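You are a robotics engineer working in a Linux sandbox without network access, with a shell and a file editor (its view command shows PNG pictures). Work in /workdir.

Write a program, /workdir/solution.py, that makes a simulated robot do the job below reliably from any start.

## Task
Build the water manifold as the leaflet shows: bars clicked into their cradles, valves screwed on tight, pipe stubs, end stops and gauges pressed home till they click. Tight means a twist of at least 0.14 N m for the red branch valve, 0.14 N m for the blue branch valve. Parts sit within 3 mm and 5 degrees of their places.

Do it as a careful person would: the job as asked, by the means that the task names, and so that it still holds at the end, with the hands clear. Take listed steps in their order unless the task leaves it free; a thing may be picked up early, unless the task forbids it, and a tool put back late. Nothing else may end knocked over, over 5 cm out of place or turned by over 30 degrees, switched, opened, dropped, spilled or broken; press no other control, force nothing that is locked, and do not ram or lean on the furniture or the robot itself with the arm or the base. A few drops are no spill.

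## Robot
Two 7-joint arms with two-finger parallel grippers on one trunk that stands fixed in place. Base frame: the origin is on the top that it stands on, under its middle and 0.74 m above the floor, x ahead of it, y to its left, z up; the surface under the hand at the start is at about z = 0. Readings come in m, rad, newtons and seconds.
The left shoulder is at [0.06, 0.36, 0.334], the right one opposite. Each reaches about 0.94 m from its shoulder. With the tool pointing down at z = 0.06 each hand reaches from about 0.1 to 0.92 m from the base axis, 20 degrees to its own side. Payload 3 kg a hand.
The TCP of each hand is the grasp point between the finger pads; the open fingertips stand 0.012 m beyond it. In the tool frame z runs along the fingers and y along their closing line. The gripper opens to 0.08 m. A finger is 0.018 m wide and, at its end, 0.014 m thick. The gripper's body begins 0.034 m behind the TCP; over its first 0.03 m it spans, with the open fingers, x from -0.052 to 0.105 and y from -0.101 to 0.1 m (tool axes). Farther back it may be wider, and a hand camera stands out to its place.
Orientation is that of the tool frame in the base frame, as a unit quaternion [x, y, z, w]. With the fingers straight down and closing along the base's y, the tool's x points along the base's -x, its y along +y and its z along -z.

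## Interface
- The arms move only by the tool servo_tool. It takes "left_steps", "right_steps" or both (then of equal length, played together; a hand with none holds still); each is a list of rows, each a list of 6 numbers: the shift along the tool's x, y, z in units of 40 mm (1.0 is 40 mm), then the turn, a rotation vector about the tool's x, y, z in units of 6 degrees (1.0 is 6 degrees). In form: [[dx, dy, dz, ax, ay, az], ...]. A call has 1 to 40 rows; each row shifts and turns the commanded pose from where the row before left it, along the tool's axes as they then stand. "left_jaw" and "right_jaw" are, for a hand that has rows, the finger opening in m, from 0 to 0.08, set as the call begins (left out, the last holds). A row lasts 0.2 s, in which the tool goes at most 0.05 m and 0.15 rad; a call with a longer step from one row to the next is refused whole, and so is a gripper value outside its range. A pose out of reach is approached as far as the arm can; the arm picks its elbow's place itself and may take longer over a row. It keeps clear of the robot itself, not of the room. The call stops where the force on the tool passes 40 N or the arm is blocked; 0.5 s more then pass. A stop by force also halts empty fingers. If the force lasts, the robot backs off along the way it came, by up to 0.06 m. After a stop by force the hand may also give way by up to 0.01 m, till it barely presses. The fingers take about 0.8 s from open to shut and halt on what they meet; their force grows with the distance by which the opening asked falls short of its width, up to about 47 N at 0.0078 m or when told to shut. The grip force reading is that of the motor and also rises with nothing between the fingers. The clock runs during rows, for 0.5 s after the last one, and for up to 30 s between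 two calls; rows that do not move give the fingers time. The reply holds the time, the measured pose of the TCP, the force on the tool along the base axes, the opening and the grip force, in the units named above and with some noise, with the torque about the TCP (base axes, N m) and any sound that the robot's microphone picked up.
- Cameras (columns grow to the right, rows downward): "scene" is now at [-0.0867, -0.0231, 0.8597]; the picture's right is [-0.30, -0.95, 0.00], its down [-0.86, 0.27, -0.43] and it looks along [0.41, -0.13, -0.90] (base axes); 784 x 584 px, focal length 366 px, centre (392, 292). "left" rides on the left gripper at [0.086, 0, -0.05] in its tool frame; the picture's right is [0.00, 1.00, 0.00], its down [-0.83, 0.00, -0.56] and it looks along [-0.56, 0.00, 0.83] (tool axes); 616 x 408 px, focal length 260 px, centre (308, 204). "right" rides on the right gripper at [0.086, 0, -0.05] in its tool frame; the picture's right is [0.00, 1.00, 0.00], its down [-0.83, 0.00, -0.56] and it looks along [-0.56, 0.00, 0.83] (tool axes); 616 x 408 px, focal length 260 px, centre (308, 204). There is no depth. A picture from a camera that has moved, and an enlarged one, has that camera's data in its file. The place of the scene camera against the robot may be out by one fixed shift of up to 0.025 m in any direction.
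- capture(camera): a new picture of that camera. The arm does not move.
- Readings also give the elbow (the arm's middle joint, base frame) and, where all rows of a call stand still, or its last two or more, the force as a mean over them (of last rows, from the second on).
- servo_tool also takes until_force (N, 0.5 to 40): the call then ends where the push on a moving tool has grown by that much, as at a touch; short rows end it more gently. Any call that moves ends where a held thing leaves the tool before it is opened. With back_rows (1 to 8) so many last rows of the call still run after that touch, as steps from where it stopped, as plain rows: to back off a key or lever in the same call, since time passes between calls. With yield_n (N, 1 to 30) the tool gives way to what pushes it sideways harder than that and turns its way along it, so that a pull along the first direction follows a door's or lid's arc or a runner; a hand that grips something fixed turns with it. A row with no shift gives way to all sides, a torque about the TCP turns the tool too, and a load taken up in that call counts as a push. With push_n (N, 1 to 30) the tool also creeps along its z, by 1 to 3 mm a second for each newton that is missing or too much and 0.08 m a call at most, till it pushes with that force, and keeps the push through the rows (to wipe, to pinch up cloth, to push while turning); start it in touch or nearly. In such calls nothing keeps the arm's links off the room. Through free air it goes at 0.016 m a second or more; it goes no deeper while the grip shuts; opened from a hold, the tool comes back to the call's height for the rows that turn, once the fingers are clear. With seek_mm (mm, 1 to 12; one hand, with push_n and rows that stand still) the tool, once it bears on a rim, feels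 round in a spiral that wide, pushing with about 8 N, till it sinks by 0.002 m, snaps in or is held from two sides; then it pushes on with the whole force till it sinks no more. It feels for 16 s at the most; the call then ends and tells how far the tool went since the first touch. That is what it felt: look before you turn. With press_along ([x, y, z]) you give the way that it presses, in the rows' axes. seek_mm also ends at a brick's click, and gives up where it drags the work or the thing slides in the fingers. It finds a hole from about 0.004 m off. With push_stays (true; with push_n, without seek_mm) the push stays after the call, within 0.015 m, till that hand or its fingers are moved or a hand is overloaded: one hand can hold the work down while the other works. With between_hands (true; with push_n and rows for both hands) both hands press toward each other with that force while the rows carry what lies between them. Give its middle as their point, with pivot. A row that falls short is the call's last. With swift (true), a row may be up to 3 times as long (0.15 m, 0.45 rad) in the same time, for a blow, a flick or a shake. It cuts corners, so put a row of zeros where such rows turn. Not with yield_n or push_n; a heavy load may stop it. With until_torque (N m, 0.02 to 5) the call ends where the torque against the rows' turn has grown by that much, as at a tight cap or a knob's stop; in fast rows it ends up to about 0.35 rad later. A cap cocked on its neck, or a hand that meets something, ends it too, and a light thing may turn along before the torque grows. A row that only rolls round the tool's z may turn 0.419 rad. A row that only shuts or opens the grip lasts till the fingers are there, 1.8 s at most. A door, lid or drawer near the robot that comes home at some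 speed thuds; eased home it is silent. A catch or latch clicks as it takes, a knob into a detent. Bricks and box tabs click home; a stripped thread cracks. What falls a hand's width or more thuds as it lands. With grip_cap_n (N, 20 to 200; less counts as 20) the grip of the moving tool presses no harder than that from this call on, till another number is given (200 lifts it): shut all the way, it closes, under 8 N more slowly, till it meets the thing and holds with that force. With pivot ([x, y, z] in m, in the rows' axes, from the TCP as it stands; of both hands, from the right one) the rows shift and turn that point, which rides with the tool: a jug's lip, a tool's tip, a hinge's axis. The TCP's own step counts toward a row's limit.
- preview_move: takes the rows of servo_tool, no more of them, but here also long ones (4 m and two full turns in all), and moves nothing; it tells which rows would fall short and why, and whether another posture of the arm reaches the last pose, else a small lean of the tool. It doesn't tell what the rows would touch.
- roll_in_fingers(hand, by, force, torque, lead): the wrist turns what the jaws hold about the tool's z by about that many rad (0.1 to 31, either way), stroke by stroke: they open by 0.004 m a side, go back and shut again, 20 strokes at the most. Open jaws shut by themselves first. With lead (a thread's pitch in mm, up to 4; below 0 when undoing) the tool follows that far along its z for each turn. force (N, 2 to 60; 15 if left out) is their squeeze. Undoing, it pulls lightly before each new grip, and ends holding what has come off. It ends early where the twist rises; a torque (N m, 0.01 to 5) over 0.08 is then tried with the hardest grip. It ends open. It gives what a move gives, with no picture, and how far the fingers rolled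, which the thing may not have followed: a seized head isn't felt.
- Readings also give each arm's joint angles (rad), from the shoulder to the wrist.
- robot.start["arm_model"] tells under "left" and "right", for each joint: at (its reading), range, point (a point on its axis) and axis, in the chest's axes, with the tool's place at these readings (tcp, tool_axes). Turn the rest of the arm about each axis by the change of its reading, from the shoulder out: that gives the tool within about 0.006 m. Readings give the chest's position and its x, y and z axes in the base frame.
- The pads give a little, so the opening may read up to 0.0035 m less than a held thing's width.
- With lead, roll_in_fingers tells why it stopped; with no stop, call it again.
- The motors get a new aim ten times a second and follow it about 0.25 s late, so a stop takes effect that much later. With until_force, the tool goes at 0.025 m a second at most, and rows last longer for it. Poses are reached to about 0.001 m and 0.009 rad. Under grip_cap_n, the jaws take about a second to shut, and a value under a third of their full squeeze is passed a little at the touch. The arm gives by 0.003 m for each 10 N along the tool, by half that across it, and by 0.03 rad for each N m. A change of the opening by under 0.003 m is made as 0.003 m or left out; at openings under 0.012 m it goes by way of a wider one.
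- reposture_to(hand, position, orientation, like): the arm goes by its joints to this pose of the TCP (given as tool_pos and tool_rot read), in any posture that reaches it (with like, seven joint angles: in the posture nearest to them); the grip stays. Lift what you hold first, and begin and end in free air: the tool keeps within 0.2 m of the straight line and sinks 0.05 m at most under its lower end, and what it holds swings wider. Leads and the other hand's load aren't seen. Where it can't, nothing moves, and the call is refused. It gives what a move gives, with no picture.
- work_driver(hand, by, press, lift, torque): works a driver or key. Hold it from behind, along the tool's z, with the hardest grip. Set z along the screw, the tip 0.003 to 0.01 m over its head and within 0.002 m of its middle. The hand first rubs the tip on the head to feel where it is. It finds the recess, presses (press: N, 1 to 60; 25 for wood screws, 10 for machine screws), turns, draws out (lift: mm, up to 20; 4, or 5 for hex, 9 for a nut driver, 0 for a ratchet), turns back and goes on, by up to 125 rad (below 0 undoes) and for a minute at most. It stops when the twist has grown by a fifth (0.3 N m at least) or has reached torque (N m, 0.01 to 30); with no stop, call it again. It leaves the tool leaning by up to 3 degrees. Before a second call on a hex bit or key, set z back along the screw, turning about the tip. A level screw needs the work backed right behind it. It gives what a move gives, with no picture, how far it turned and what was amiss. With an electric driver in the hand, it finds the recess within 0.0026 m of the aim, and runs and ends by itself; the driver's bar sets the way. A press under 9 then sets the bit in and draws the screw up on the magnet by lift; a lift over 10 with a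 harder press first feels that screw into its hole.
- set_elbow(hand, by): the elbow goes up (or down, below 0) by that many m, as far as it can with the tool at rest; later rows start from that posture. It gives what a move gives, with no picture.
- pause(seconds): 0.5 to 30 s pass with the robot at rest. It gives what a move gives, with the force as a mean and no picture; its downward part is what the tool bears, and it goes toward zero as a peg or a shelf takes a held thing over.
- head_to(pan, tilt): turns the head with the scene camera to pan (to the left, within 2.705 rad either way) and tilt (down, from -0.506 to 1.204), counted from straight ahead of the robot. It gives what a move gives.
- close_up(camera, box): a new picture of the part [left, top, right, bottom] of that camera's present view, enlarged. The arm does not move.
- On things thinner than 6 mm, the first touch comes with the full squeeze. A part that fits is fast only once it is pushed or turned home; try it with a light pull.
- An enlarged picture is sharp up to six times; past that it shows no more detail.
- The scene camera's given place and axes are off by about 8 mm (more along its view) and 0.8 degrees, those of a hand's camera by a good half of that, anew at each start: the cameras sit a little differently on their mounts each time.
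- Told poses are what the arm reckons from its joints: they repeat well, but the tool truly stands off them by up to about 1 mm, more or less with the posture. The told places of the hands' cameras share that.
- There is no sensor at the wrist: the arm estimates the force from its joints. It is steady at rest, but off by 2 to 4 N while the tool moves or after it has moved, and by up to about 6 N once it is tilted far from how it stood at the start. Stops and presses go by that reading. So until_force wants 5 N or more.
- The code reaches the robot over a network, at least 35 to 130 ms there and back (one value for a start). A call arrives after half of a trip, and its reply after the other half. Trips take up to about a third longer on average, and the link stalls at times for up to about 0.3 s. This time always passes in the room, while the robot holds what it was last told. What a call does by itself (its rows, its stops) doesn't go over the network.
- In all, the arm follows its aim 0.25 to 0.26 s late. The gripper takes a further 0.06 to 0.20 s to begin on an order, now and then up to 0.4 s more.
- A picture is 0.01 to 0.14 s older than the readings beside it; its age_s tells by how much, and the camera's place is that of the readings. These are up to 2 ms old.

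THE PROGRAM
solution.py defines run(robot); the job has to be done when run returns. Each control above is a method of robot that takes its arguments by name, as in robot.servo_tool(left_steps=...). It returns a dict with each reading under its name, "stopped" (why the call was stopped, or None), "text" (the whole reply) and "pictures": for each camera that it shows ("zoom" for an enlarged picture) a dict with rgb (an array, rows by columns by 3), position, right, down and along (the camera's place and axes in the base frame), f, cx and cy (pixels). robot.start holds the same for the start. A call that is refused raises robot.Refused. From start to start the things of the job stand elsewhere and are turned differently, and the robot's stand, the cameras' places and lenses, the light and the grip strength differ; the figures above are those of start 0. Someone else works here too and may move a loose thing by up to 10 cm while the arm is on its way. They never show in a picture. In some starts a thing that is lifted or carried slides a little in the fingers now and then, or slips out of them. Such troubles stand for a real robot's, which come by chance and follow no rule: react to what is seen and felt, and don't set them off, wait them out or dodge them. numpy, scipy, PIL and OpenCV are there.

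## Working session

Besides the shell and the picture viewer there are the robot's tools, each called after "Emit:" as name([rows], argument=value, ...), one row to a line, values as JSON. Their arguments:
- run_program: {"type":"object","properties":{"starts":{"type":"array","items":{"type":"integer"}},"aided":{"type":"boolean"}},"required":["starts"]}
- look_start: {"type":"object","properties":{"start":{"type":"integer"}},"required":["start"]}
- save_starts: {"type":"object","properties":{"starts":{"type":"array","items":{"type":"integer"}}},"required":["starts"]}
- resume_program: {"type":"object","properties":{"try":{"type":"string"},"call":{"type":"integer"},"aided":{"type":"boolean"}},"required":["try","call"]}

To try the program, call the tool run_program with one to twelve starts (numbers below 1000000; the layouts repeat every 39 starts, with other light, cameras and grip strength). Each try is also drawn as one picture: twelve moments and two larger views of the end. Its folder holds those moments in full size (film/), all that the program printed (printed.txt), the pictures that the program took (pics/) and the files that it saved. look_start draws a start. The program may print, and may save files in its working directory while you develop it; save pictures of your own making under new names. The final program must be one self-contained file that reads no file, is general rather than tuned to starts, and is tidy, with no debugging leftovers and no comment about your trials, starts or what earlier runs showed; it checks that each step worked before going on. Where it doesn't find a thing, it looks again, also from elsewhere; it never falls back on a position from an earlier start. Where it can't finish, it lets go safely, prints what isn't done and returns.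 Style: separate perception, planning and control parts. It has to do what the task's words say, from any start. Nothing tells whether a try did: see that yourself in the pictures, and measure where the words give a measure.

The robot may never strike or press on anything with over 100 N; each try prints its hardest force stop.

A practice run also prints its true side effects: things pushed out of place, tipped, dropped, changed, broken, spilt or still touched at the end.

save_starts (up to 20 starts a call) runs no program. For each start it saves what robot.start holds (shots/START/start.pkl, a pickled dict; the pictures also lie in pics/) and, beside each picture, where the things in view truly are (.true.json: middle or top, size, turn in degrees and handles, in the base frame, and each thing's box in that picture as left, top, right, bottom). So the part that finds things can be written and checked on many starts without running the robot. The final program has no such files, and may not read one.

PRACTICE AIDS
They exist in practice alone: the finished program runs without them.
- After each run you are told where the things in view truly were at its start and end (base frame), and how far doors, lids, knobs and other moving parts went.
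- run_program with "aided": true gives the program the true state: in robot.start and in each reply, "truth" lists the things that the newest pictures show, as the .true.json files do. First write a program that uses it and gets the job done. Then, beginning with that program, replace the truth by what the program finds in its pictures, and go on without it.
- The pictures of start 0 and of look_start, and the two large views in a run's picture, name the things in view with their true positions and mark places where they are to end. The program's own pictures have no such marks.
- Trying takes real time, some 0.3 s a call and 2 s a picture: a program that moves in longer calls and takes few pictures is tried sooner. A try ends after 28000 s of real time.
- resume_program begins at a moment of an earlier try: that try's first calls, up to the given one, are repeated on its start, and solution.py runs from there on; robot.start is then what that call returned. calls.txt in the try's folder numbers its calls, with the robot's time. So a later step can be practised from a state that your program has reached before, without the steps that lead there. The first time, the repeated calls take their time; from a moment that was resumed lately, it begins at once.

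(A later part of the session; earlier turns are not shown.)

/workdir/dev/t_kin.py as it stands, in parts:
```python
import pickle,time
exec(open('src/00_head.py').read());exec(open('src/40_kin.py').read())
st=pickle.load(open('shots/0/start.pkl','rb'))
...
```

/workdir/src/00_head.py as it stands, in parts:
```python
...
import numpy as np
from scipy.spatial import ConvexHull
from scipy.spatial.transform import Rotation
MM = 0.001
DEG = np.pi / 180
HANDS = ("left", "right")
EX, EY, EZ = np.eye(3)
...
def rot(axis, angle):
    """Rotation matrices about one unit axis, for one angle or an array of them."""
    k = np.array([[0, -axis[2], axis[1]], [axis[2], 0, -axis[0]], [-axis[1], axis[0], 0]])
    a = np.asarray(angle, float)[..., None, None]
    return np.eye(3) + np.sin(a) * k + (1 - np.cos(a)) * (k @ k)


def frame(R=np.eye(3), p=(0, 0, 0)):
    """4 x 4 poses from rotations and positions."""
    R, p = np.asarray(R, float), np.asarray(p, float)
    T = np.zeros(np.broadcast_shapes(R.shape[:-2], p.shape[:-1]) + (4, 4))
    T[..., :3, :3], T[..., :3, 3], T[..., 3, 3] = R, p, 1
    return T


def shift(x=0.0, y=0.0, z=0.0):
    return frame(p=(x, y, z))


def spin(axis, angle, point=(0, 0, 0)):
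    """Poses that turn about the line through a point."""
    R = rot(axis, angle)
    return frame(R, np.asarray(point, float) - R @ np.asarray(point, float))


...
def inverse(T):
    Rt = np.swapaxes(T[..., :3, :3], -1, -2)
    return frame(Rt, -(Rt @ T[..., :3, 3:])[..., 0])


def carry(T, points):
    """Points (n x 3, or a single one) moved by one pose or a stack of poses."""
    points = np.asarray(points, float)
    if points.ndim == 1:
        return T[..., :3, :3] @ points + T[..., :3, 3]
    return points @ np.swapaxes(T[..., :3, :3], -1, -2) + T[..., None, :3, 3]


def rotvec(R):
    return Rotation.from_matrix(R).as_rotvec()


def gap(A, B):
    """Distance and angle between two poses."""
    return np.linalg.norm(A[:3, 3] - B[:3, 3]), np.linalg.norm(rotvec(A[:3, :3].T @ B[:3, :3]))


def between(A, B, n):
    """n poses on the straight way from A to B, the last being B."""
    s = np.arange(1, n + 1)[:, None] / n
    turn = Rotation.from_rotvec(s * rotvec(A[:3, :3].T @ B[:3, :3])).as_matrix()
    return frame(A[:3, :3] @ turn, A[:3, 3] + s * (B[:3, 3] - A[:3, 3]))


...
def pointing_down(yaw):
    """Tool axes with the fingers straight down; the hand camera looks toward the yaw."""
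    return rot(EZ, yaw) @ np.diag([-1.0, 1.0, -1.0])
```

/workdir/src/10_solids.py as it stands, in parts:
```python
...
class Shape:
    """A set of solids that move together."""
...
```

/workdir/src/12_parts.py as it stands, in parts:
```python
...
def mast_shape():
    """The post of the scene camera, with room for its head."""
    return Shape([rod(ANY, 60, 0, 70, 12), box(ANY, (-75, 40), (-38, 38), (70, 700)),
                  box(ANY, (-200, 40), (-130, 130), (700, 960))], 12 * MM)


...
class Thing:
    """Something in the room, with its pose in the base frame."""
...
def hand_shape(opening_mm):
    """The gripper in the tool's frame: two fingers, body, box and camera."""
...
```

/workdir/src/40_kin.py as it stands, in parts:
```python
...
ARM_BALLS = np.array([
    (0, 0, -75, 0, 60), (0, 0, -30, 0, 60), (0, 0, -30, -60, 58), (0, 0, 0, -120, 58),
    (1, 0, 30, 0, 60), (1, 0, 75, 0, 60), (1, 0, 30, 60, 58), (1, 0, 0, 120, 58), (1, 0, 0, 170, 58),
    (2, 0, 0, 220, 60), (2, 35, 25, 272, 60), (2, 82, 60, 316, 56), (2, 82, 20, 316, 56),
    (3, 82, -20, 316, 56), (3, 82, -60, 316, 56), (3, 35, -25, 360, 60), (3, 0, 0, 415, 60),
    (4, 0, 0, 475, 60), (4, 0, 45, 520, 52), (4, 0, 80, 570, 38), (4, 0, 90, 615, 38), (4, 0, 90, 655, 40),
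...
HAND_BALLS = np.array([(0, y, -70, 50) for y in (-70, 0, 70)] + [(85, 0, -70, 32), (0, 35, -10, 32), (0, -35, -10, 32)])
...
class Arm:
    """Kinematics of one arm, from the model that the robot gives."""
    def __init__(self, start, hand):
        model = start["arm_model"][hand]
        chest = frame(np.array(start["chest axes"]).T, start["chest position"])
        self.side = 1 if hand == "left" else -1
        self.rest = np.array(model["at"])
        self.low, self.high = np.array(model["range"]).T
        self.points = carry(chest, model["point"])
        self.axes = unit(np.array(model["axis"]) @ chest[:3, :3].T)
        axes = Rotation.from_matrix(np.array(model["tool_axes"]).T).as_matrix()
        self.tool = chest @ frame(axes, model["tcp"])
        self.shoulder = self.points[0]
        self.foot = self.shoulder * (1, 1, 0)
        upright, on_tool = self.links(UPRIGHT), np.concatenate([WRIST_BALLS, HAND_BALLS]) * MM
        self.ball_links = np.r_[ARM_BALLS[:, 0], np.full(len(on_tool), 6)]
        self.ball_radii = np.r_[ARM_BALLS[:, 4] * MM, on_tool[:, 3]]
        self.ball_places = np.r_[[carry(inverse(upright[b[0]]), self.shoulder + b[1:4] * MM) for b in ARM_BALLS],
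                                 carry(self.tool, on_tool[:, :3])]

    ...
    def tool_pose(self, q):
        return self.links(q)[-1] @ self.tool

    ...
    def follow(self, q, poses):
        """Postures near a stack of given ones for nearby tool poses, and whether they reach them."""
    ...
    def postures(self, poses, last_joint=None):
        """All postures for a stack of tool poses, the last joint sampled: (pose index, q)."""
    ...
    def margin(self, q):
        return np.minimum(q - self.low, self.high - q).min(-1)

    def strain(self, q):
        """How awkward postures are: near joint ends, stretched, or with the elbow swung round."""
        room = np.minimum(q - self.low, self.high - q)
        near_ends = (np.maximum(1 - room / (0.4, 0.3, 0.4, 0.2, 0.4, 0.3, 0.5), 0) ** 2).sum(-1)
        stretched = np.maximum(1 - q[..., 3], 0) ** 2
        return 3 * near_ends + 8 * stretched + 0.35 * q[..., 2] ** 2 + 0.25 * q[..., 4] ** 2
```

View /workdir/v/m.png

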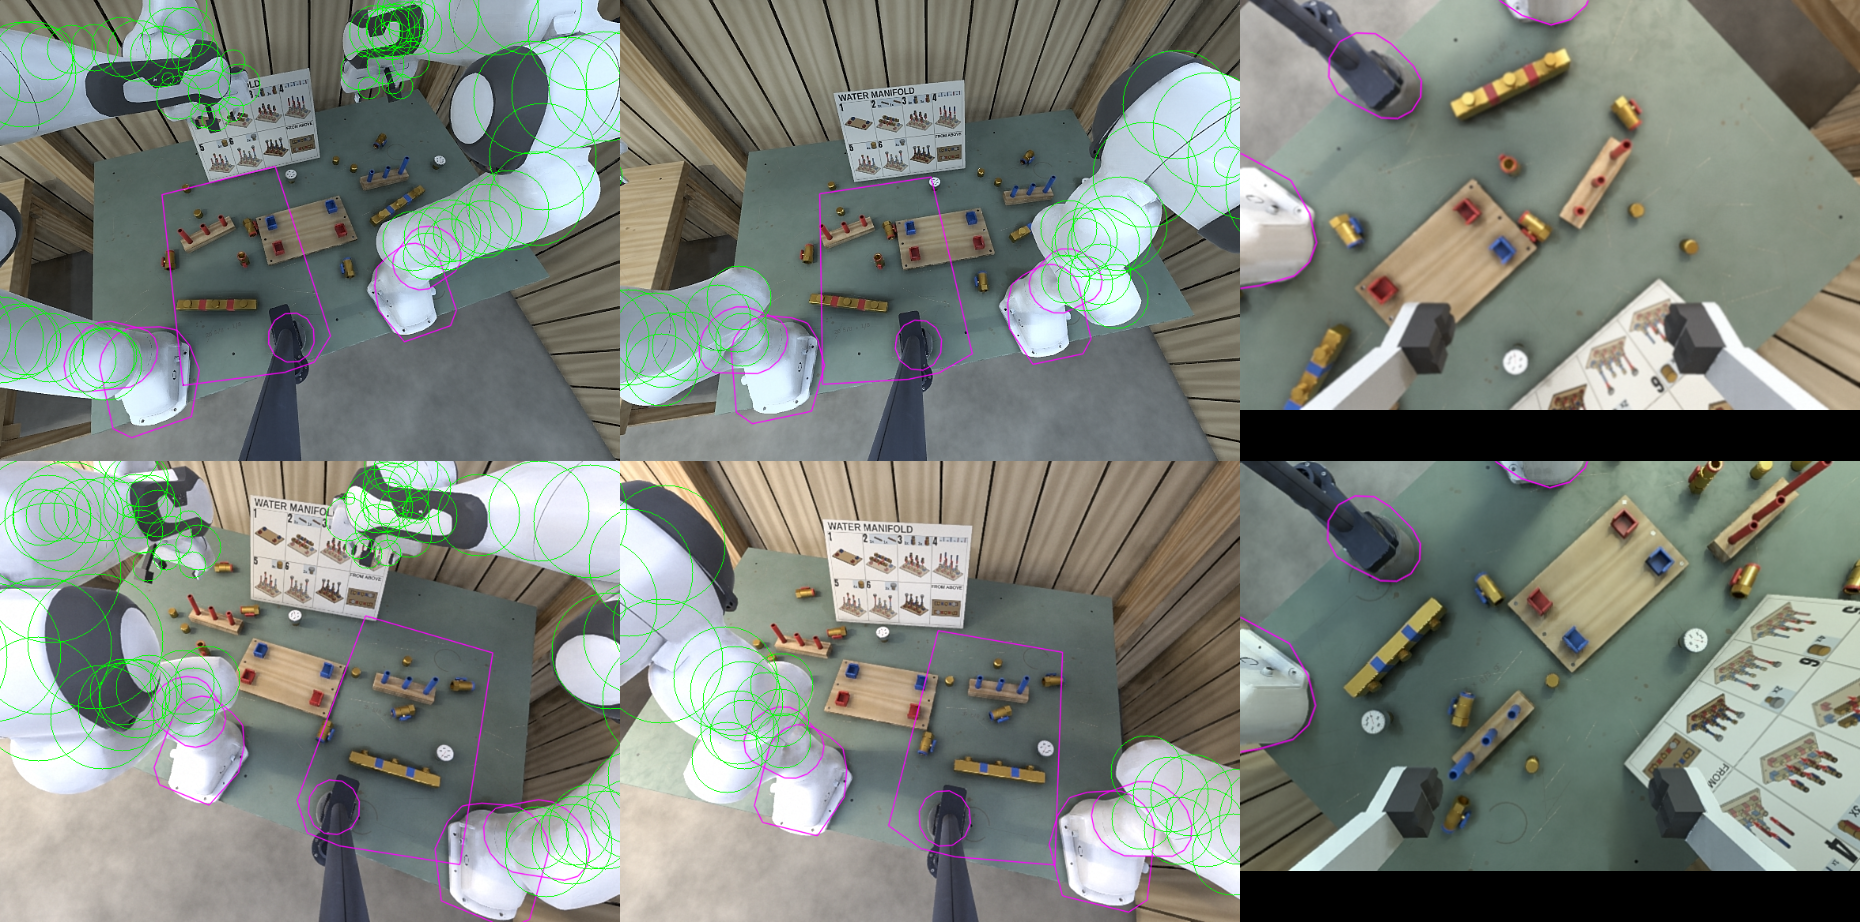

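```bash
cd /workdir && python3 - <<'E'
s=open('src/12_parts.py').read()
s=s.replace("rod(ANY, 60, 0, 70, 12), box(ANY, (-75, 40), (-38, 38), (70, 700))","rod(ANY, 54, 0, 70, 12), box(ANY, (-170, 40), (-40, 40), (70, 700))")
open('src/12_parts.py','w').write(s)
s=open('src/00_head.py').read()
s=s.replace("from scipy.spatial import ConvexHull","from scipy.spatial import ConvexHull, KDTree")
s+='''

def raised(T, height):
    return shift(z=height) @ T
'''
open('src/00_head.py','w').write(s)
E
cat > src/42_room.py <<'E'


# ======================================================================================
# Planning: free ways for an arm
# ======================================================================================

AMPLE = 30 * MM  # more clearance than this is not worked out
LINK_MARGIN = 12 * MM  # the links keep this much farther off than the hand


@dataclass
class Load:
    """What a hand is like on a way: its opening, and the thing in it with its pose in the tool's frame."""
    opening: float
    thing: Thing = None
    hold: np.ndarray = None

    @functools.cached_property
    def shape(self):
        return hand_shape(round(self.opening / MM))

    @functools.cached_property
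    def points(self):
        points = self.thing.shape.points
        return carry(self.hold, points[::1 + len(points) // 300])


class Room:
    """What one arm has to keep clear of."""

    def __init__(self, arm, things, other_balls, bench):
        self.arm, self.other_balls, self.bench = arm, other_balls, bench
        self.points = np.concatenate([t.points for t in things])
        self.tree = KDTree(self.points)

    def hand_clearance(self, tools, load):
        """Room between the hand and the things, and between the hand and the bench, for each pose."""
        corners = carry(tools, load.shape.corners)
        low, high = corners.min(1) - AMPLE, corners.max(1) + AMPLE
        points = self.points[((self.points > low.min(0)) & (self.points < high.max(0))).all(1)]
        free = np.full(len(tools), AMPLE)
        for k, T in enumerate(tools):
            near = points[((points > low[k]) & (points < high[k])).all(1)]
            near = (near - T[:3, 3]) @ T[:3, :3]
            near = near[(np.abs(near - load.shape.middle) < np.ptp(load.shape.corners, axis=0) / 2 + AMPLE).all(1)]
            if len(near):
                free[k] = min(AMPLE, load.shape.distance(near).min())
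        return free, corners[..., 2].min(1)

    def nearest(self, points, limit=AMPLE):
        return np.minimum(self.tree.query(points, distance_upper_bound=limit)[0], limit)

    def link_clearance(self, q, load):
        """Room round the links, and between the hand and the robot, less the links' margin."""
        balls, tools = self.arm.balls(q), self.arm.tool_pose(q)
        links = balls[:, :-len(HAND_BALLS)]
        far = links[:, self.arm.ball_links[:links.shape[1]] >= 2]
        free = (self.nearest(far[..., :3], 0.11) - far[..., 3]).min(1)
        (_, y0), (x1, y1) = self.bench
        outer = balls[:, self.arm.ball_links >= 2]
        x, y, z, r = np.moveaxis(outer, -1, 0)
        beside = np.maximum(np.minimum(y1 + 0.1 - y, y - y0 + 0.1), np.minimum(z - 0.35, y - y0 + 0.33))
        free = np.minimum.reduce([free, (np.minimum(x1 + 0.02 - x, beside) - r).min(1), (far[..., 2] - far[..., 3]).min(1)])
        trunk = balls[:, self.arm.ball_links <= 1]
        wrist = links[:, len(ARM_BALLS) - 6:]
        other = np.broadcast_to(self.other_balls, (len(q),) + self.other_balls.shape)
        for ours, theirs in ((wrist, trunk), (links, other)):
            apart = np.linalg.norm(ours[:, :, None, :3] - theirs[:, None, :, :3], axis=-1)
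            free = np.minimum(free, (apart - ours[:, :, None, 3] - theirs[:, None, :, 3]).min((1, 2)))
        rest = np.concatenate([trunk, other], 1)
        middles = (rest[..., :3] - tools[:, None, :3, 3]) @ tools[:, :3, :3]
        apart = load.shape.distance(middles.reshape(-1, 3)).reshape(len(q), -1) - 0.85 * rest[..., 3]
        if load.thing:
            held = load.thing.shape.distance(carry(inverse(load.hold), middles.reshape(-1, 3)))
            apart = np.minimum(apart, held.reshape(len(q), -1) - rest[..., 3])
        return np.minimum(free, apart.min(1)) - LINK_MARGIN

    def clearance(self, q, load):
        tools = self.arm.tool_pose(q)
        free = [*self.hand_clearance(tools, load), self.link_clearance(q, load)]
        if load.thing:
            points = carry(tools, load.points)
            free += [self.nearest(points).min(1) - 2 * MM, points[..., 2].min(1)]
        return np.minimum.reduce(free)


class Router:
    """Finds a way in joint space that keeps well clear, save near its two ends."""
    WANTED = 24 * MM

    def __init__(self, room, load, start, goal):
        self.room, self.arm, self.load, self.start, self.goal = room, room.arm, load, start, goal
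        ends = np.array([start, goal])
        self.end_tools = self.arm.tool_pose(ends)
        self.end_free = room.clearance(ends, load) - 2 * MM
        self.most_tilt = max(np.arccos(-self.end_tools[:, 2, 2].clip(-1, 1)).max() + 0.3, 1.2)
        self.known = {}

    def steps(self, a, b):
        n = int(np.abs(b - a) @ (0.7, 0.7, 0.5, 0.5, 0.25, 0.25, 0.13) / 0.016) + 2
        return a + np.linspace(0, 1, n)[:, None] * (b - a)

    def free(self, a, b):
        key = a.tobytes() + b.tobytes()
        if key not in self.known:
            q = self.steps(a, b)
            self.known[key] = self.all_free(q[len(q) // 2 % 5::5]) and self.all_free(q)
        return self.known[key]

    def all_free(self, q):
        tools = self.arm.tool_pose(q)
        from_ends = np.linalg.norm(tools[:, None, :3, 3] - self.end_tools[:, :3, 3], axis=-1)
        wanted = np.minimum((self.end_free + 0.15 * np.maximum(from_ends - 0.05, 0)).min(1), self.WANTED)
        if self.load.thing:
            over_bench = (tools[:, :2, 3] > self.room.bench[0]) & (tools[:, :2, 3] < self.room.bench[1])
            if not over_bench.all() or np.arccos(-tools[:, 2, 2].clip(-1, 1)).max() > self.most_tilt:
                return False
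        return bool((self.room.clearance(q, self.load) >= wanted).all())

    def ladder(self, q):
        """A posture, and the same with the tool raised ever higher."""
        rungs, tool = [q], self.arm.tool_pose(q)
        for height in (0.04, 0.08, 0.13, 0.19, 0.26):
            rungs.append(self.arm.follow(rungs[-1][None], raised(tool, height)[None])[0][0])
            if not self.free(rungs[-2], rungs[-1]):
                return rungs[:-1]
        return rungs

    def route(self):
        """Postures from the start to the goal, or None."""
        if self.free(self.start, self.goal):
            return [self.start, self.goal]
        up, down = self.ladder(self.start), self.ladder(self.goal)
        pairs = sorted(itertools.product(range(len(up)), range(len(down))), key=lambda p: sum(p) + max(p))
        for i, j in pairs:
            if self.free(up[i], down[j]):
                return self.shorten(up[:i + 1] + down[j::-1])
        for i, j in pairs[::3]:
            middle = (up[i] + down[j]) / 2
            for q2, q4 in ((0.0, 2.3), (-0.4, 2.3), (-0.6, 2.0)):
                via = np.array([middle[0], q2, 0, q4, 0, np.pi - q4 - q2, middle[6]])
                if self.free(up[i], via) and self.free(via, down[j]):
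                    return self.shorten(up[:i + 1] + [via] + down[j::-1])
        return self.grow(up, down)

    def grow(self, up, down):
        """Grows a random tree from each end till the two meet."""
        random = np.random.default_rng(0)
        trees = [[ladder[:k + 1] for k in range(len(ladder))] for ladder in (up, down)]
        for k in range(500):
            ours, theirs = trees[k % 2], trees[1 - k % 2]
            share = random.random(7)
            aim = share * self.start + (1 - share) * self.goal + random.normal(0, 0.6, 7)
            aim = aim.clip(self.arm.low + 0.05, self.arm.high - 0.05)
            path = min(ours, key=lambda p: np.linalg.norm(p[-1] - aim))
            q = path[-1] + (aim - path[-1]) * min(1, random.uniform(0.2, 1) / np.linalg.norm(aim - path[-1]))
            if self.free(path[-1], q):
                ours.append(path + [q])
                other = min(theirs, key=lambda p: np.linalg.norm(p[-1] - q))
                if self.free(q, other[-1]):
                    whole = ours[-1] + other[::-1]
                    return self.shorten(whole[::-1] if k % 2 else whole)
        return None

    def shorten(self, path):
        short, k = [path[0]], 0
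        while k < len(path) - 1:
            k = next(j for j in range(len(path) - 1, k, -1) if j == k + 1 or self.free(path[k], path[j]))
            short.append(path[k])
        return short
E
cat > src/44_station.py <<'E'


# ======================================================================================
# Planning: where a hand can work
# ======================================================================================

@dataclass
class Station:
    """A tool pose to work at, with the posture from which the hand comes straight down to it."""
    hand: str
    tool: np.ndarray
    lift: float
    posture: np.ndarray
    cost: float

    @property
    def hover(self):
        return raised(self.tool, self.lift)


def crowding(room, tools, load, lift):
    """What it costs to bring the hand down to these poses past the things; inf where it can't."""
    cost = np.zeros(len(tools))
    for height in np.r_[0, np.arange(0.02, lift + 0.019, 0.02)]:
        ok = np.flatnonzero(np.isfinite(cost))
        if len(ok):
            free, over_bench = room.hand_clearance(raised(tools[ok], height), load)
            tight = np.where((free > 2 * MM) & (over_bench > 1.2 * MM), 5 * np.exp(-(free - 2 * MM) / (4 * MM)), np.inf)
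            cost[ok] = np.maximum(cost[ok], tight)
    return cost


def stations(room, tools, load, lift, now):
    """The best station for each tool pose, or None; `now` is the arm's present posture."""
    arm, best = room.arm, [None] * len(tools)
    costs = crowding(room, tools, load, lift)
    usable = np.flatnonzero(np.isfinite(costs))
    if not len(usable):
        return best
    index, q = arm.postures(tools[usable])
    keep = arm.margin(q) > 0.03
    index, q = usable[index[keep]], q[keep]
    travel = 0.03 * ((q - now) ** 2 @ (2, 2, 2, 1, 1, 1, 0.3))
    order = np.lexsort((arm.strain(q) + travel, index))
    index, q, travel = index[order], q[order], travel[order]
    rank = np.arange(len(index)) - np.searchsorted(index, index)
    for first, last in ((0, 2), (2, 8), (8, 32)):
        chosen = np.flatnonzero((rank >= first) & (rank < last) & np.array([b is None for b in best])[index])
        posture, worst = q[chosen], np.zeros(len(chosen))
        for height in np.linspace(0, lift, int(lift / 0.03) + 2):
            if not len(chosen):
                break
            posture, reached = arm.follow(posture, raised(tools[index[chosen]], height))
            free = room.link_clearance(posture, load)
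            worst = np.maximum(worst, arm.strain(posture) + 3 * np.exp(-np.maximum(free, 0) / (10 * MM)))
            ok = reached & (arm.margin(posture) > 0.02) & (free > 0)
            chosen, posture, worst = chosen[ok], posture[ok], worst[ok]
        for k, p, cost in zip(index[chosen], posture, worst + travel[chosen] + costs[index[chosen]]):
            if best[k] is None or cost < best[k].cost:
                best[k] = Station(arm.hand, tools[k], lift, p, cost)
    return best


def cheapest(options):
    return min((o for o in options if o is not None), key=lambda o: o.cost, default=None)
E
sed -i 's/        self.side = 1 if hand == "left" else -1/        self.hand, self.side = hand, 1 if hand == "left" else -1/' src/40_kin.py
cat > src/60_body.py <<'E'


# ======================================================================================
# Control: the robot's calls
# ======================================================================================

class Setback(Exception):
    """A step did not work out, and the job may go on another way."""


class Body:
    """Moves the arms and keeps their newest readings."""

    def __init__(self, robot):
        self.robot, self.reading, self.reply = robot, dict(robot.start), {}
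        self.arms = {hand: Arm(robot.start, hand) for hand in HANDS}

    def call(self, name, **arguments):
        self.reply = getattr(self.robot, name)(**arguments)
        self.reading.update(self.reply)
        return self.reply

    def tool(self, hand):
        return frame(Rotation.from_quat(self.reading[hand + "_tool_rot"]).as_matrix(), self.reading[hand + "_tool_pos"])

    def posture(self, hand):
        return np.array(self.reading[hand + "_joint angles"])

    def width(self, hand):
        return self.reading[hand + "_gripper_width"]

    def force(self, hand):
        return np.array(self.reply.get(hand + "_mean force", self.reading[hand + "_force"]))

    def balls(self, hand):
        return self.arms[hand].balls(self.posture(hand))

    def rest(self, seconds=0.5):
        self.call("pause", seconds=seconds)

    def rows(self, hand, poses, step, turn):
        """Servo rows through a list of poses."""
        rows, here = [], self.tool(hand)
        for goal in poses:
            distance, angle = gap(here, goal)
            for pose in between(here, goal, int(max(distance / step, angle / turn)) + 1):
                move = inverse(here) @ pose
                rows.append([*move[:3, 3] / (40 * MM), *rotvec(move[:3, :3]) / (6 * DEG)])
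                here = pose
        return np.array(rows).tolist()

    def servo(self, hand, rows, jaw=None, **options):
        if jaw is not None:
            options[hand + "_jaw"] = float(jaw)
        return self.call("servo_tool", **{hand + "_steps": rows}, **options)

    def glide(self, hand, *poses, step=0.02, turn=0.1, still=0, **options):
        """Moves the tool on straight lines; tells why it was stopped, if it was."""
        rows = self.rows(hand, poses, step, turn) + [[0.0] * 6] * still
        for first in range(0, len(rows), 40):
            stopped = self.servo(hand, rows[first:first + 40], **options)["stopped"]
            if stopped:
                return stopped
        return None

    def stay(self, hand, rows=1, **options):
        return self.servo(hand, [[0.0] * 6] * rows, **options)

    def swing(self, hand, posture, tool=None, splits=2):
        """Goes by the joints to a posture, by halves where the robot finds no way at once."""
        arm = self.arms[hand]
        goal = arm.tool_pose(posture) if tool is None else tool
        try:
            reply = self.call("reposture_to", hand=hand, position=goal[:3, 3].tolist(), like=posture.tolist(),
                              orientation=Rotation.from_matrix(goal[:3, :3]).as_quat().tolist())
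        except self.robot.Refused as refusal:
            if not splits:
                raise Setback(f"the {hand} arm can't get there: {refusal}") from refusal
            self.swing(hand, (self.posture(hand) + posture) / 2, None, splits - 1)
            return self.swing(hand, posture, tool, splits - 1)
        if reply["stopped"]:
            raise Setback(f"the {hand} arm was stopped: {reply['stopped']}")
        return None

    def travel(self, hand, route, tool=None):
        """Follows a route of postures in legs that are nearly straight for the tool."""
        arm, legs = self.arms[hand], []
        for a, b in zip(route, route[1:]):
            for n in range(1, 9):
                ends = a + np.linspace(0, 1, 2 * n + 1)[:, None] * (b - a)
                places = arm.tool_pose(ends)[:, :3, 3]
                bulge = np.linalg.norm(places[1::2] - (places[:-1:2] + places[2::2]) / 2, axis=1)
                if bulge.max() < 0.04 and np.abs(b - a)[:6].max() / n < 1.3:
                    break
            legs += list(ends[2::2])
        for k, posture in enumerate(legs):
            self.swing(hand, posture, tool if k == len(legs) - 1 else None)

    def picture(self, hand, box=None):
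        if box is None:
            return self.robot.capture(camera=hand)["pictures"][hand]
        return self.robot.close_up(camera=hand, box=[float(v) for v in box])["pictures"]["zoom"]
E
cat > dev/x1.py <<'E'

import pickle,time
def D(x,y,z,yaw=0.,tilt=0.): return frame(rot(EZ,yaw*DEG)@rot(EY,tilt*DEG)@pointing_down(0),[x,y,z])
class X(Body):
    def __init__(s,robot,start=None):
        if start is not None:
            now=robot.start;s.robot=robot;s.reading=dict(start);s.reading.update(now);s.reply={};s.arms={h:Arm(start,h) for h in HANDS}
        else: super().__init__(robot)
        s.things=[Thing('mast',ANY,np.eye(4))]+[Thing('arm foot',ANY,shift(*a.foot)) for a in s.arms.values()]
        s.things+=[Thing('board',WOOD,shift(.316,-.15)),Thing('leaflet',WHITE,shift(.6,-.079)@spin(EZ,-.035)),Thing('box',ANY,np.eye(4),Shape([box(ANY,(350,430),(70,250),(0,105)),box(ANY,(400,440),(-560,-400),(0,105))],.01))]
        s.bench=np.array([[-.06,-.825],[.83,.525]])
    def room(s,h): return Room(s.arms[h],s.things,s.balls('left' if h=='right' else 'right'),s.bench)
    def to(s,h,q,T=None,load=None):
        t=time.process_time();r=Router(s.room(h),load or Load(s.width(h)),s.posture(h),q).route()
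        t0=s.reading['t'];s.travel(h,r,T);print('  route',len(r),round(time.process_time()-t,2),'sim',round(s.reading['t']-t0,1),'dq',np.abs(s.posture(h)-q).max().round(3))
    def over(s,h,Ts,lift=0.06,opening=.05,load=None):
        Ts=np.array(Ts).reshape(-1,4,4);st=cheapest(stations(s.room(h),Ts,load or Load(opening),lift,s.posture(h)))
        print('  station',st.posture.round(2),round(st.cost,2));s.to(h,st.posture,st.hover,load);return st.tool
    def park(s,h): s.to(h,np.array([-0.9,-0.9,0,2.5,0,1.5,0]))
    def up(s,h,dz,**kw): return s.glide(h,raised(s.tool(h),dz),**kw)
    def zoom(s,h,z=1,c=(308,204)):
        w,hh=308/z,204/z;return s.picture(h,[c[0]-w,c[1]-hh,c[0]+w,c[1]+hh])
    def txt(s,h,tag=''):
        o='left' if h=='right' else 'right'
        t='|'.join(l for l in s.reply['text'].split('\n') if not any(k in l for k in('chest','head pan','joint angles','elbow','joints allow','tool_rot')) and not l.startswith(o))
        print('>>',tag,t.replace(h+'_','').replace('tool_','').replace('gripper_','').replace(', ',',')[:700])
E
cat > dev/e4.py <<'E'
def run(robot):
    b=X(robot);h='left'
    b.park('right')
    T=b.over(h,[D(0.1505,0.171,0.018,-107.4+f,t) for f in(0,180) for t in(0,15,-15,30,-30)])
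    b.glide(h,T,jaw=0.05,still=2);b.txt(h,'down')
    b.stay(h,jaw=0.0);b.txt(h,'grip')
    bar=Thing('bar',RED,shift(.1505,.171)@spin(EZ,-107.4*DEG));hold=inverse(T)@bar.pose;L=Load(.028,bar,hold)
    b.up(h,.06,still=3);b.txt(h,'up');b.zoom(h)
    T=b.over(h,[shift(.269,-.15,.02)@spin(EZ,s*np.pi/2)@inverse(hold) for s in(1,-1)],load=L)
    b.glide(h,raised(T,.022),still=3);b.txt(h,'over');b.zoom(h)
    b.glide(h,raised(T,-.004),until_force=8);b.txt(h,'touch');b.zoom(h)
    down=(T[:3,:3].T@-EZ).tolist()
    for n in (8,15,22,30):
        b.stay(h,8,push_n=n,press_along=down);b.txt(h,'push%d'%n)
    b.zoom(h)
    b.stay(h,jaw=0.05);b.txt(h,'open')
    b.up(h,.1)
    T=b.over(h,[D(0.2645,0.068,0.057,y) for y in(-90,0,90)]);b.glide(h,T,still=2,jaw=0.045)
    b.stay(h,jaw=0.0);b.txt(h,'grip valve')
    b.up(h,.12,still=3);b.txt(h,'up');b.zoom(h)
    T=b.over(h,D(0.269,-0.15,0.125,-45));b.glide(h,T,still=3);b.txt(h,'over');b.zoom(h,2,(308,260))
    b.up(h,-.025,until_force=6);b.txt(h,'touch');b.zoom(h,2,(308,260))
    b.stay(h,5,push_n=10);b.txt(h,'push');b.zoom(h,2,(308,260))
    for k in range(3):
        b.call('roll_in_fingers',hand=h,by=6.28,force=20,torque=0.2,lead=1.5);b.txt(h,'roll');b.zoom(h,2,(308,260))
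E
cat > dev/mk.sh <<'E'
#!/bin/bash
# experiment build: mk.sh eN
cd /workdir; cat $(ls src/*.py | grep -v 'src/[789]') dev/x1.py dev/$1.py > solution.py
E
chmod +x dev/mk.sh; dev/mk.sh e4
```

```text
(no output)
```

Emit:
run_program(starts=[0])

```text
start 0: the program ran to its end; ended at 63 s after 45 calls; force stops 0; side effects: none; picture: runs/013_start0/film.png
truly, at the start (base frame, m): hot manifold bar middle [0.15, 0.171, 0.02], turned -107.0 degrees; red branch valve middle [0.371, 0.022, 0.014], turned -170.0 degrees; long red pipe stub middle [0.374, 0.219, 0.055], turned -76.0 degrees; pressure gauge middle [0.522, -0.159, 0.02], turned -81.0 degrees; red branch valve middle [0.259, 0.068, 0.029], turned -90.0 degrees; short red pipe stub middle [0.388, 0.16, 0.04], turned -76.0 degrees; end stop middle [0.476, 0.183, 0.013], turned -71.0 degrees; red branch valve middle [0.334, 0.294, 0.014], turned -5.0 degrees; short red pipe stub middle [0.402, 0.102, 0.04], turned -76.0 degrees; end stop middle [0.592, 0.208, 0.013], turned -99.0 degrees; cold manifold bar middle [0.302, -0.477, 0.02], turned -72.0 degrees; blue branch valve middle [0.143, -0.232, 0.014], turned -10.0 degrees; short blue pipe stub middle [0.423, -0.42, 0.04], turned -92.0 degrees; end stop middle [0.498, -0.392, 0.013], turned -95.0 degrees; blue branch valve middle [0.587, -0.538, 0.014], turned 129.0 degrees; short blue pipe stub middle [0.422, -0.48, 0.04], turned -92.0 degrees
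truly, at the end (base frame, m): hot manifold bar middle [0.268, -0.15, 0.04], turned -90.0 degrees; long red pipe stub middle [0.374, 0.219, 0.055], turned -76.0 degrees; pressure gauge middle [0.522, -0.159, 0.02], turned -81.0 degrees; red branch valve middle [0.25, 0.024, 0.018], turned -15.0 degrees; short red pipe stub middle [0.388, 0.16, 0.04], turned -76.0 degrees; end stop middle [0.476, 0.183, 0.013], turned -71.0 degrees; red branch valve middle [0.334, 0.294, 0.014], turned -5.0 degrees; end stop middle [0.592, 0.208, 0.013], turned -99.0 degrees; cold manifold bar middle [0.302, -0.477, 0.02], turned -72.0 degrees; blue branch valve middle [0.143, -0.232, 0.014], turned -10.0 degrees; short blue pipe stub middle [0.423, -0.42, 0.04], turned -92.0 degrees; end stop middle [0.498, -0.392, 0.013], turned -95.0 degrees; blue branch valve middle [0.587, -0.538, 0.014], turned 129.0 degrees; short blue pipe stub middle [0.422, -0.48, 0.04], turned -92.0 degrees; end stop middle [0.552, -0.341, 0.013], turned -69.0 degrees; long blue pipe stub middle [0.42, -0.54, 0.055], turned -92.0 degrees
14]|width: 0.028|force: 47.4|stopped in row 2 (left hand): the force on the tool changed by as much as was asked; the commanded pose now lies on the row's line,as far along as the tool got
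>> push8 t: 31.1|pos: [0.2682,-0.1504,0.0396]|force: [-1.8,4.3,3.5]|mean force: [-1.89,4.04,2.41]|moment: [-0.21,-0.16,0.11]|width: 0.028|force: 47.2
>> push15 t: 33.3|pos: [0.2683,-0.1504,0.0395]|force: [-3.1,6.7,8.9]|mean force: [-3.14,6.87,9.22]|moment: [-0.15,-0.13,0.08]|width: 0.028|force: 46.5
>> push22 t: 35.5|pos: [0.2683,-0.1503,0.0395]|force: [-4.5,10.4,18.2]|mean force: [-4.33,9.97,16.46]|moment: [-0.04,-0.13,0.04]|width: 0.028|force: 46.1
>> push30 t: 37.6|pos: [0.2682,-0.1497,0.0386]|force: [-8.3,14.6,28.1]|mean force: [-7.26,13.66,24.41]|moment: [0.39,-0.08,0.02]|width: 0.028|force: 47.3|heard: snap
>> open t: 39.3|pos: [0.2681,-0.1497,0.0386]|force: [-0.2,-0.8,-0.5]|mean force: [-0.26,-0.64,-0.85]|moment: [0.2,-0.12,-0.06]|width: 0.0501|force: 0.0
  station [ 0.98 -0.08 -0.02  2.86 -0.    0.35  0.96] 0.16
  route 2 0.03 sim 2.6 dq 0.103
>> grip valve t: 46.6|pos: [0.264,0.0678,0.0566]|force: [-0.2,0.1,0.0]|mean force: [-0.23,0.05,-0.03]|moment: [-0.01,-0.07,0.02]|width: 0.0|force: 34.6
>> up t: 49.0|pos: [0.2642,0.0682,0.1768]|force: [-0.1,-1.6,-0.9]|mean force: [-0.16,-1.4,-0.82]|moment: [0.27,0.02,-0.07]|width: 0.0|force: 34.3
  station [ 0.98  0.22  0.2   2.21 -0.07  0.72  0.44] 0.13
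  route 2 0.03 sim 2.0 dq 0.009
>> over t: 53.0|pos: [0.2694,-0.1503,0.1251]|force: [-0.6,0.2,0.3]|mean force: [-0.51,0.14,0.16]|moment: [0.03,-0.19,0.04]|width: 0.0|force: 34.8
>> touch t: 54.6|pos: [0.2694,-0.1503,0.0998]|force: [0.0,0.5,1.0]|moment: [0.03,-0.07,0.19]|width: 0.0|force: 34.6
>> push t: 56.2|pos: [0.2698,-0.15,0.0817]|force: [0.3,0.6,0.9]|mean force: [0.26,0.12,0.5]|moment: [-0.12,0.01,0.31]|width: 0.0|force: 34.8
>> roll t: 58.4|pos: [0.2698,-0.1501,0.0819]|force: [0.2,0.6,0.9]|mean force: [0.21,0.57,0.86]|moment: [-0.12,0.0,0.31]|width: 0.0|force: 34.9|fingers rolled: 0.0|strokes: 0|stopped: the jaws are shut,and hold nothing
>> roll t: 60.5|pos: [0.2698,-0.1501,0.0819]|force: [0.2,0.6,0.9]|mean force: [0.19,0.57,0.87]|moment: [-0.12,0.0,0.31]|width: 0.0|force: 34.8|fingers rolled: 0.0|strokes: 0|stopped: the jaws are shut,and hold nothing
>> roll t: 62.7|pos: [0.2698,-0.1501,0.0819]|force: [0.2,0.6,0.9]|mean force: [0.19,0.58,0.86]|moment: [-0.12,0.01,0.31]|width: 0.0|force: 35.1|fingers rolled: 0.0|strokes: 0|stopped: the jaws are shut,and hold nothing
```

```bash
cd /workdir && cut -c1-420 runs/013_start0/printed.txt | head -24
```

```text
  route 2 0.13 sim 3.0 dq 0.027
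  station [ 1.96  0.19 -1.05  2.83 -2.5  -0.27  1.56] 2.31
  route 3 0.15 sim 7.8 dq 0.02
>> down t: 12.6|pos: [0.1505,0.1713,0.0186]|force: [-0.6,-0.1,0.6]|mean force: [-0.41,0.02,0.41]|moment: [-0.06,-0.24,0.1]|width: 0.0501|force: 0.1
>> grip t: 14.3|pos: [0.1505,0.1716,0.0187]|force: [0.3,0.3,0.1]|mean force: [-0.48,0.19,1.47]|moment: [0.1,-0.15,0.18]|width: 0.028|force: 46.7
>> up t: 17.3|pos: [0.1501,0.1712,0.0786]|force: [0.5,-0.7,-6.1]|mean force: [0.44,-0.33,-6.3]|moment: [0.02,0.12,-0.11]|width: 0.028|force: 47.2
  station [ 1.15  0.39  0.03  2.22 -0.02  0.53 -0.37] 0.73
  route 3 0.4 sim 8.1 dq 0.01
>> over t: 27.0|pos: [0.2689,-0.1497,0.06]|force: [-0.3,0.1,-6.0]|mean force: [-0.26,-0.07,-6.15]|moment: [-0.04,-0.05,-0.02]|width: 0.028|force: 47.3
>> touch t: 28.9|pos: [0.2683,-0.1505,0.0402]|force: [-0.7,0.8,-3.5]|moment: [-0.08,-0.15,0.14]|width: 0.028|force: 47.4|stopped in row 2 (left hand): the force on the tool changed by as much as was asked; the commanded pose now lies on the row's line,as far along as the tool got
>> push8 t: 31.1|pos: [0.2682,-0.1504,0.0396]|force: [-1.8,4.3,3.5]|mean force: [-1.89,4.04,2.41]|moment: [-0.21,-0.16,0.11]|width: 0.028|force: 47.2
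>> push15 t: 33.3|pos: [0.2683,-0.1504,0.0395]|force: [-3.1,6.7,8.9]|mean force: [-3.14,6.87,9.22]|moment: [-0.15,-0.13,0.08]|width: 0.028|force: 46.5
>> push22 t: 35.5|pos: [0.2683,-0.1503,0.0395]|force: [-4.5,10.4,18.2]|mean force: [-4.33,9.97,16.46]|moment: [-0.04,-0.13,0.04]|width: 0.028|force: 46.1
>> push30 t: 37.6|pos: [0.2682,-0.1497,0.0386]|force: [-8.3,14.6,28.1]|mean force: [-7.26,13.66,24.41]|moment: [0.39,-0.08,0.02]|width: 0.028|force: 47.3|heard: snap
>> open t: 39.3|pos: [0.2681,-0.1497,0.0386]|force: [-0.2,-0.8,-0.5]|mean force: [-0.26,-0.64,-0.85]|moment: [0.2,-0.12,-0.06]|width: 0.0501|force: 0.0
  station [ 0.98 -0.08 -0.02  2.86 -0.    0.35  0.96] 0.16
  route 2 0.03 sim 2.6 dq 0.103
>> grip valve t: 46.6|pos: [0.264,0.0678,0.0566]|force: [-0.2,0.1,0.0]|mean force: [-0.23,0.05,-0.03]|moment: [-0.01,-0.07,0.02]|width: 0.0|force: 34.6
>> up t: 49.0|pos: [0.2642,0.0682,0.1768]|force: [-0.1,-1.6,-0.9]|mean force: [-0.16,-1.4,-0.82]|moment: [0.27,0.02,-0.07]|width: 0.0|force: 34.3
  station [ 0.98  0.22  0.2   2.21 -0.07  0.72  0.44] 0.13
  route 2 0.03 sim 2.0 dq 0.009
>> over t: 53.0|pos: [0.2694,-0.1503,0.1251]|force: [-0.6,0.2,0.3]|mean force: [-0.51,0.14,0.16]|moment: [0.03,-0.19,0.04]|width: 0.0|force: 34.8
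>> touch t: 54.6|pos: [0.2694,-0.1503,0.0998]|force: [0.0,0.5,1.0]|moment: [0.03,-0.07,0.19]|width: 0.0|force: 34.6
>> push t: 56.2|pos: [0.2698,-0.15,0.0817]|force: [0.3,0.6,0.9]|mean force: [0.26,0.12,0.5]|moment: [-0.12,0.01,0.31]|width: 0.0|force: 34.8
```

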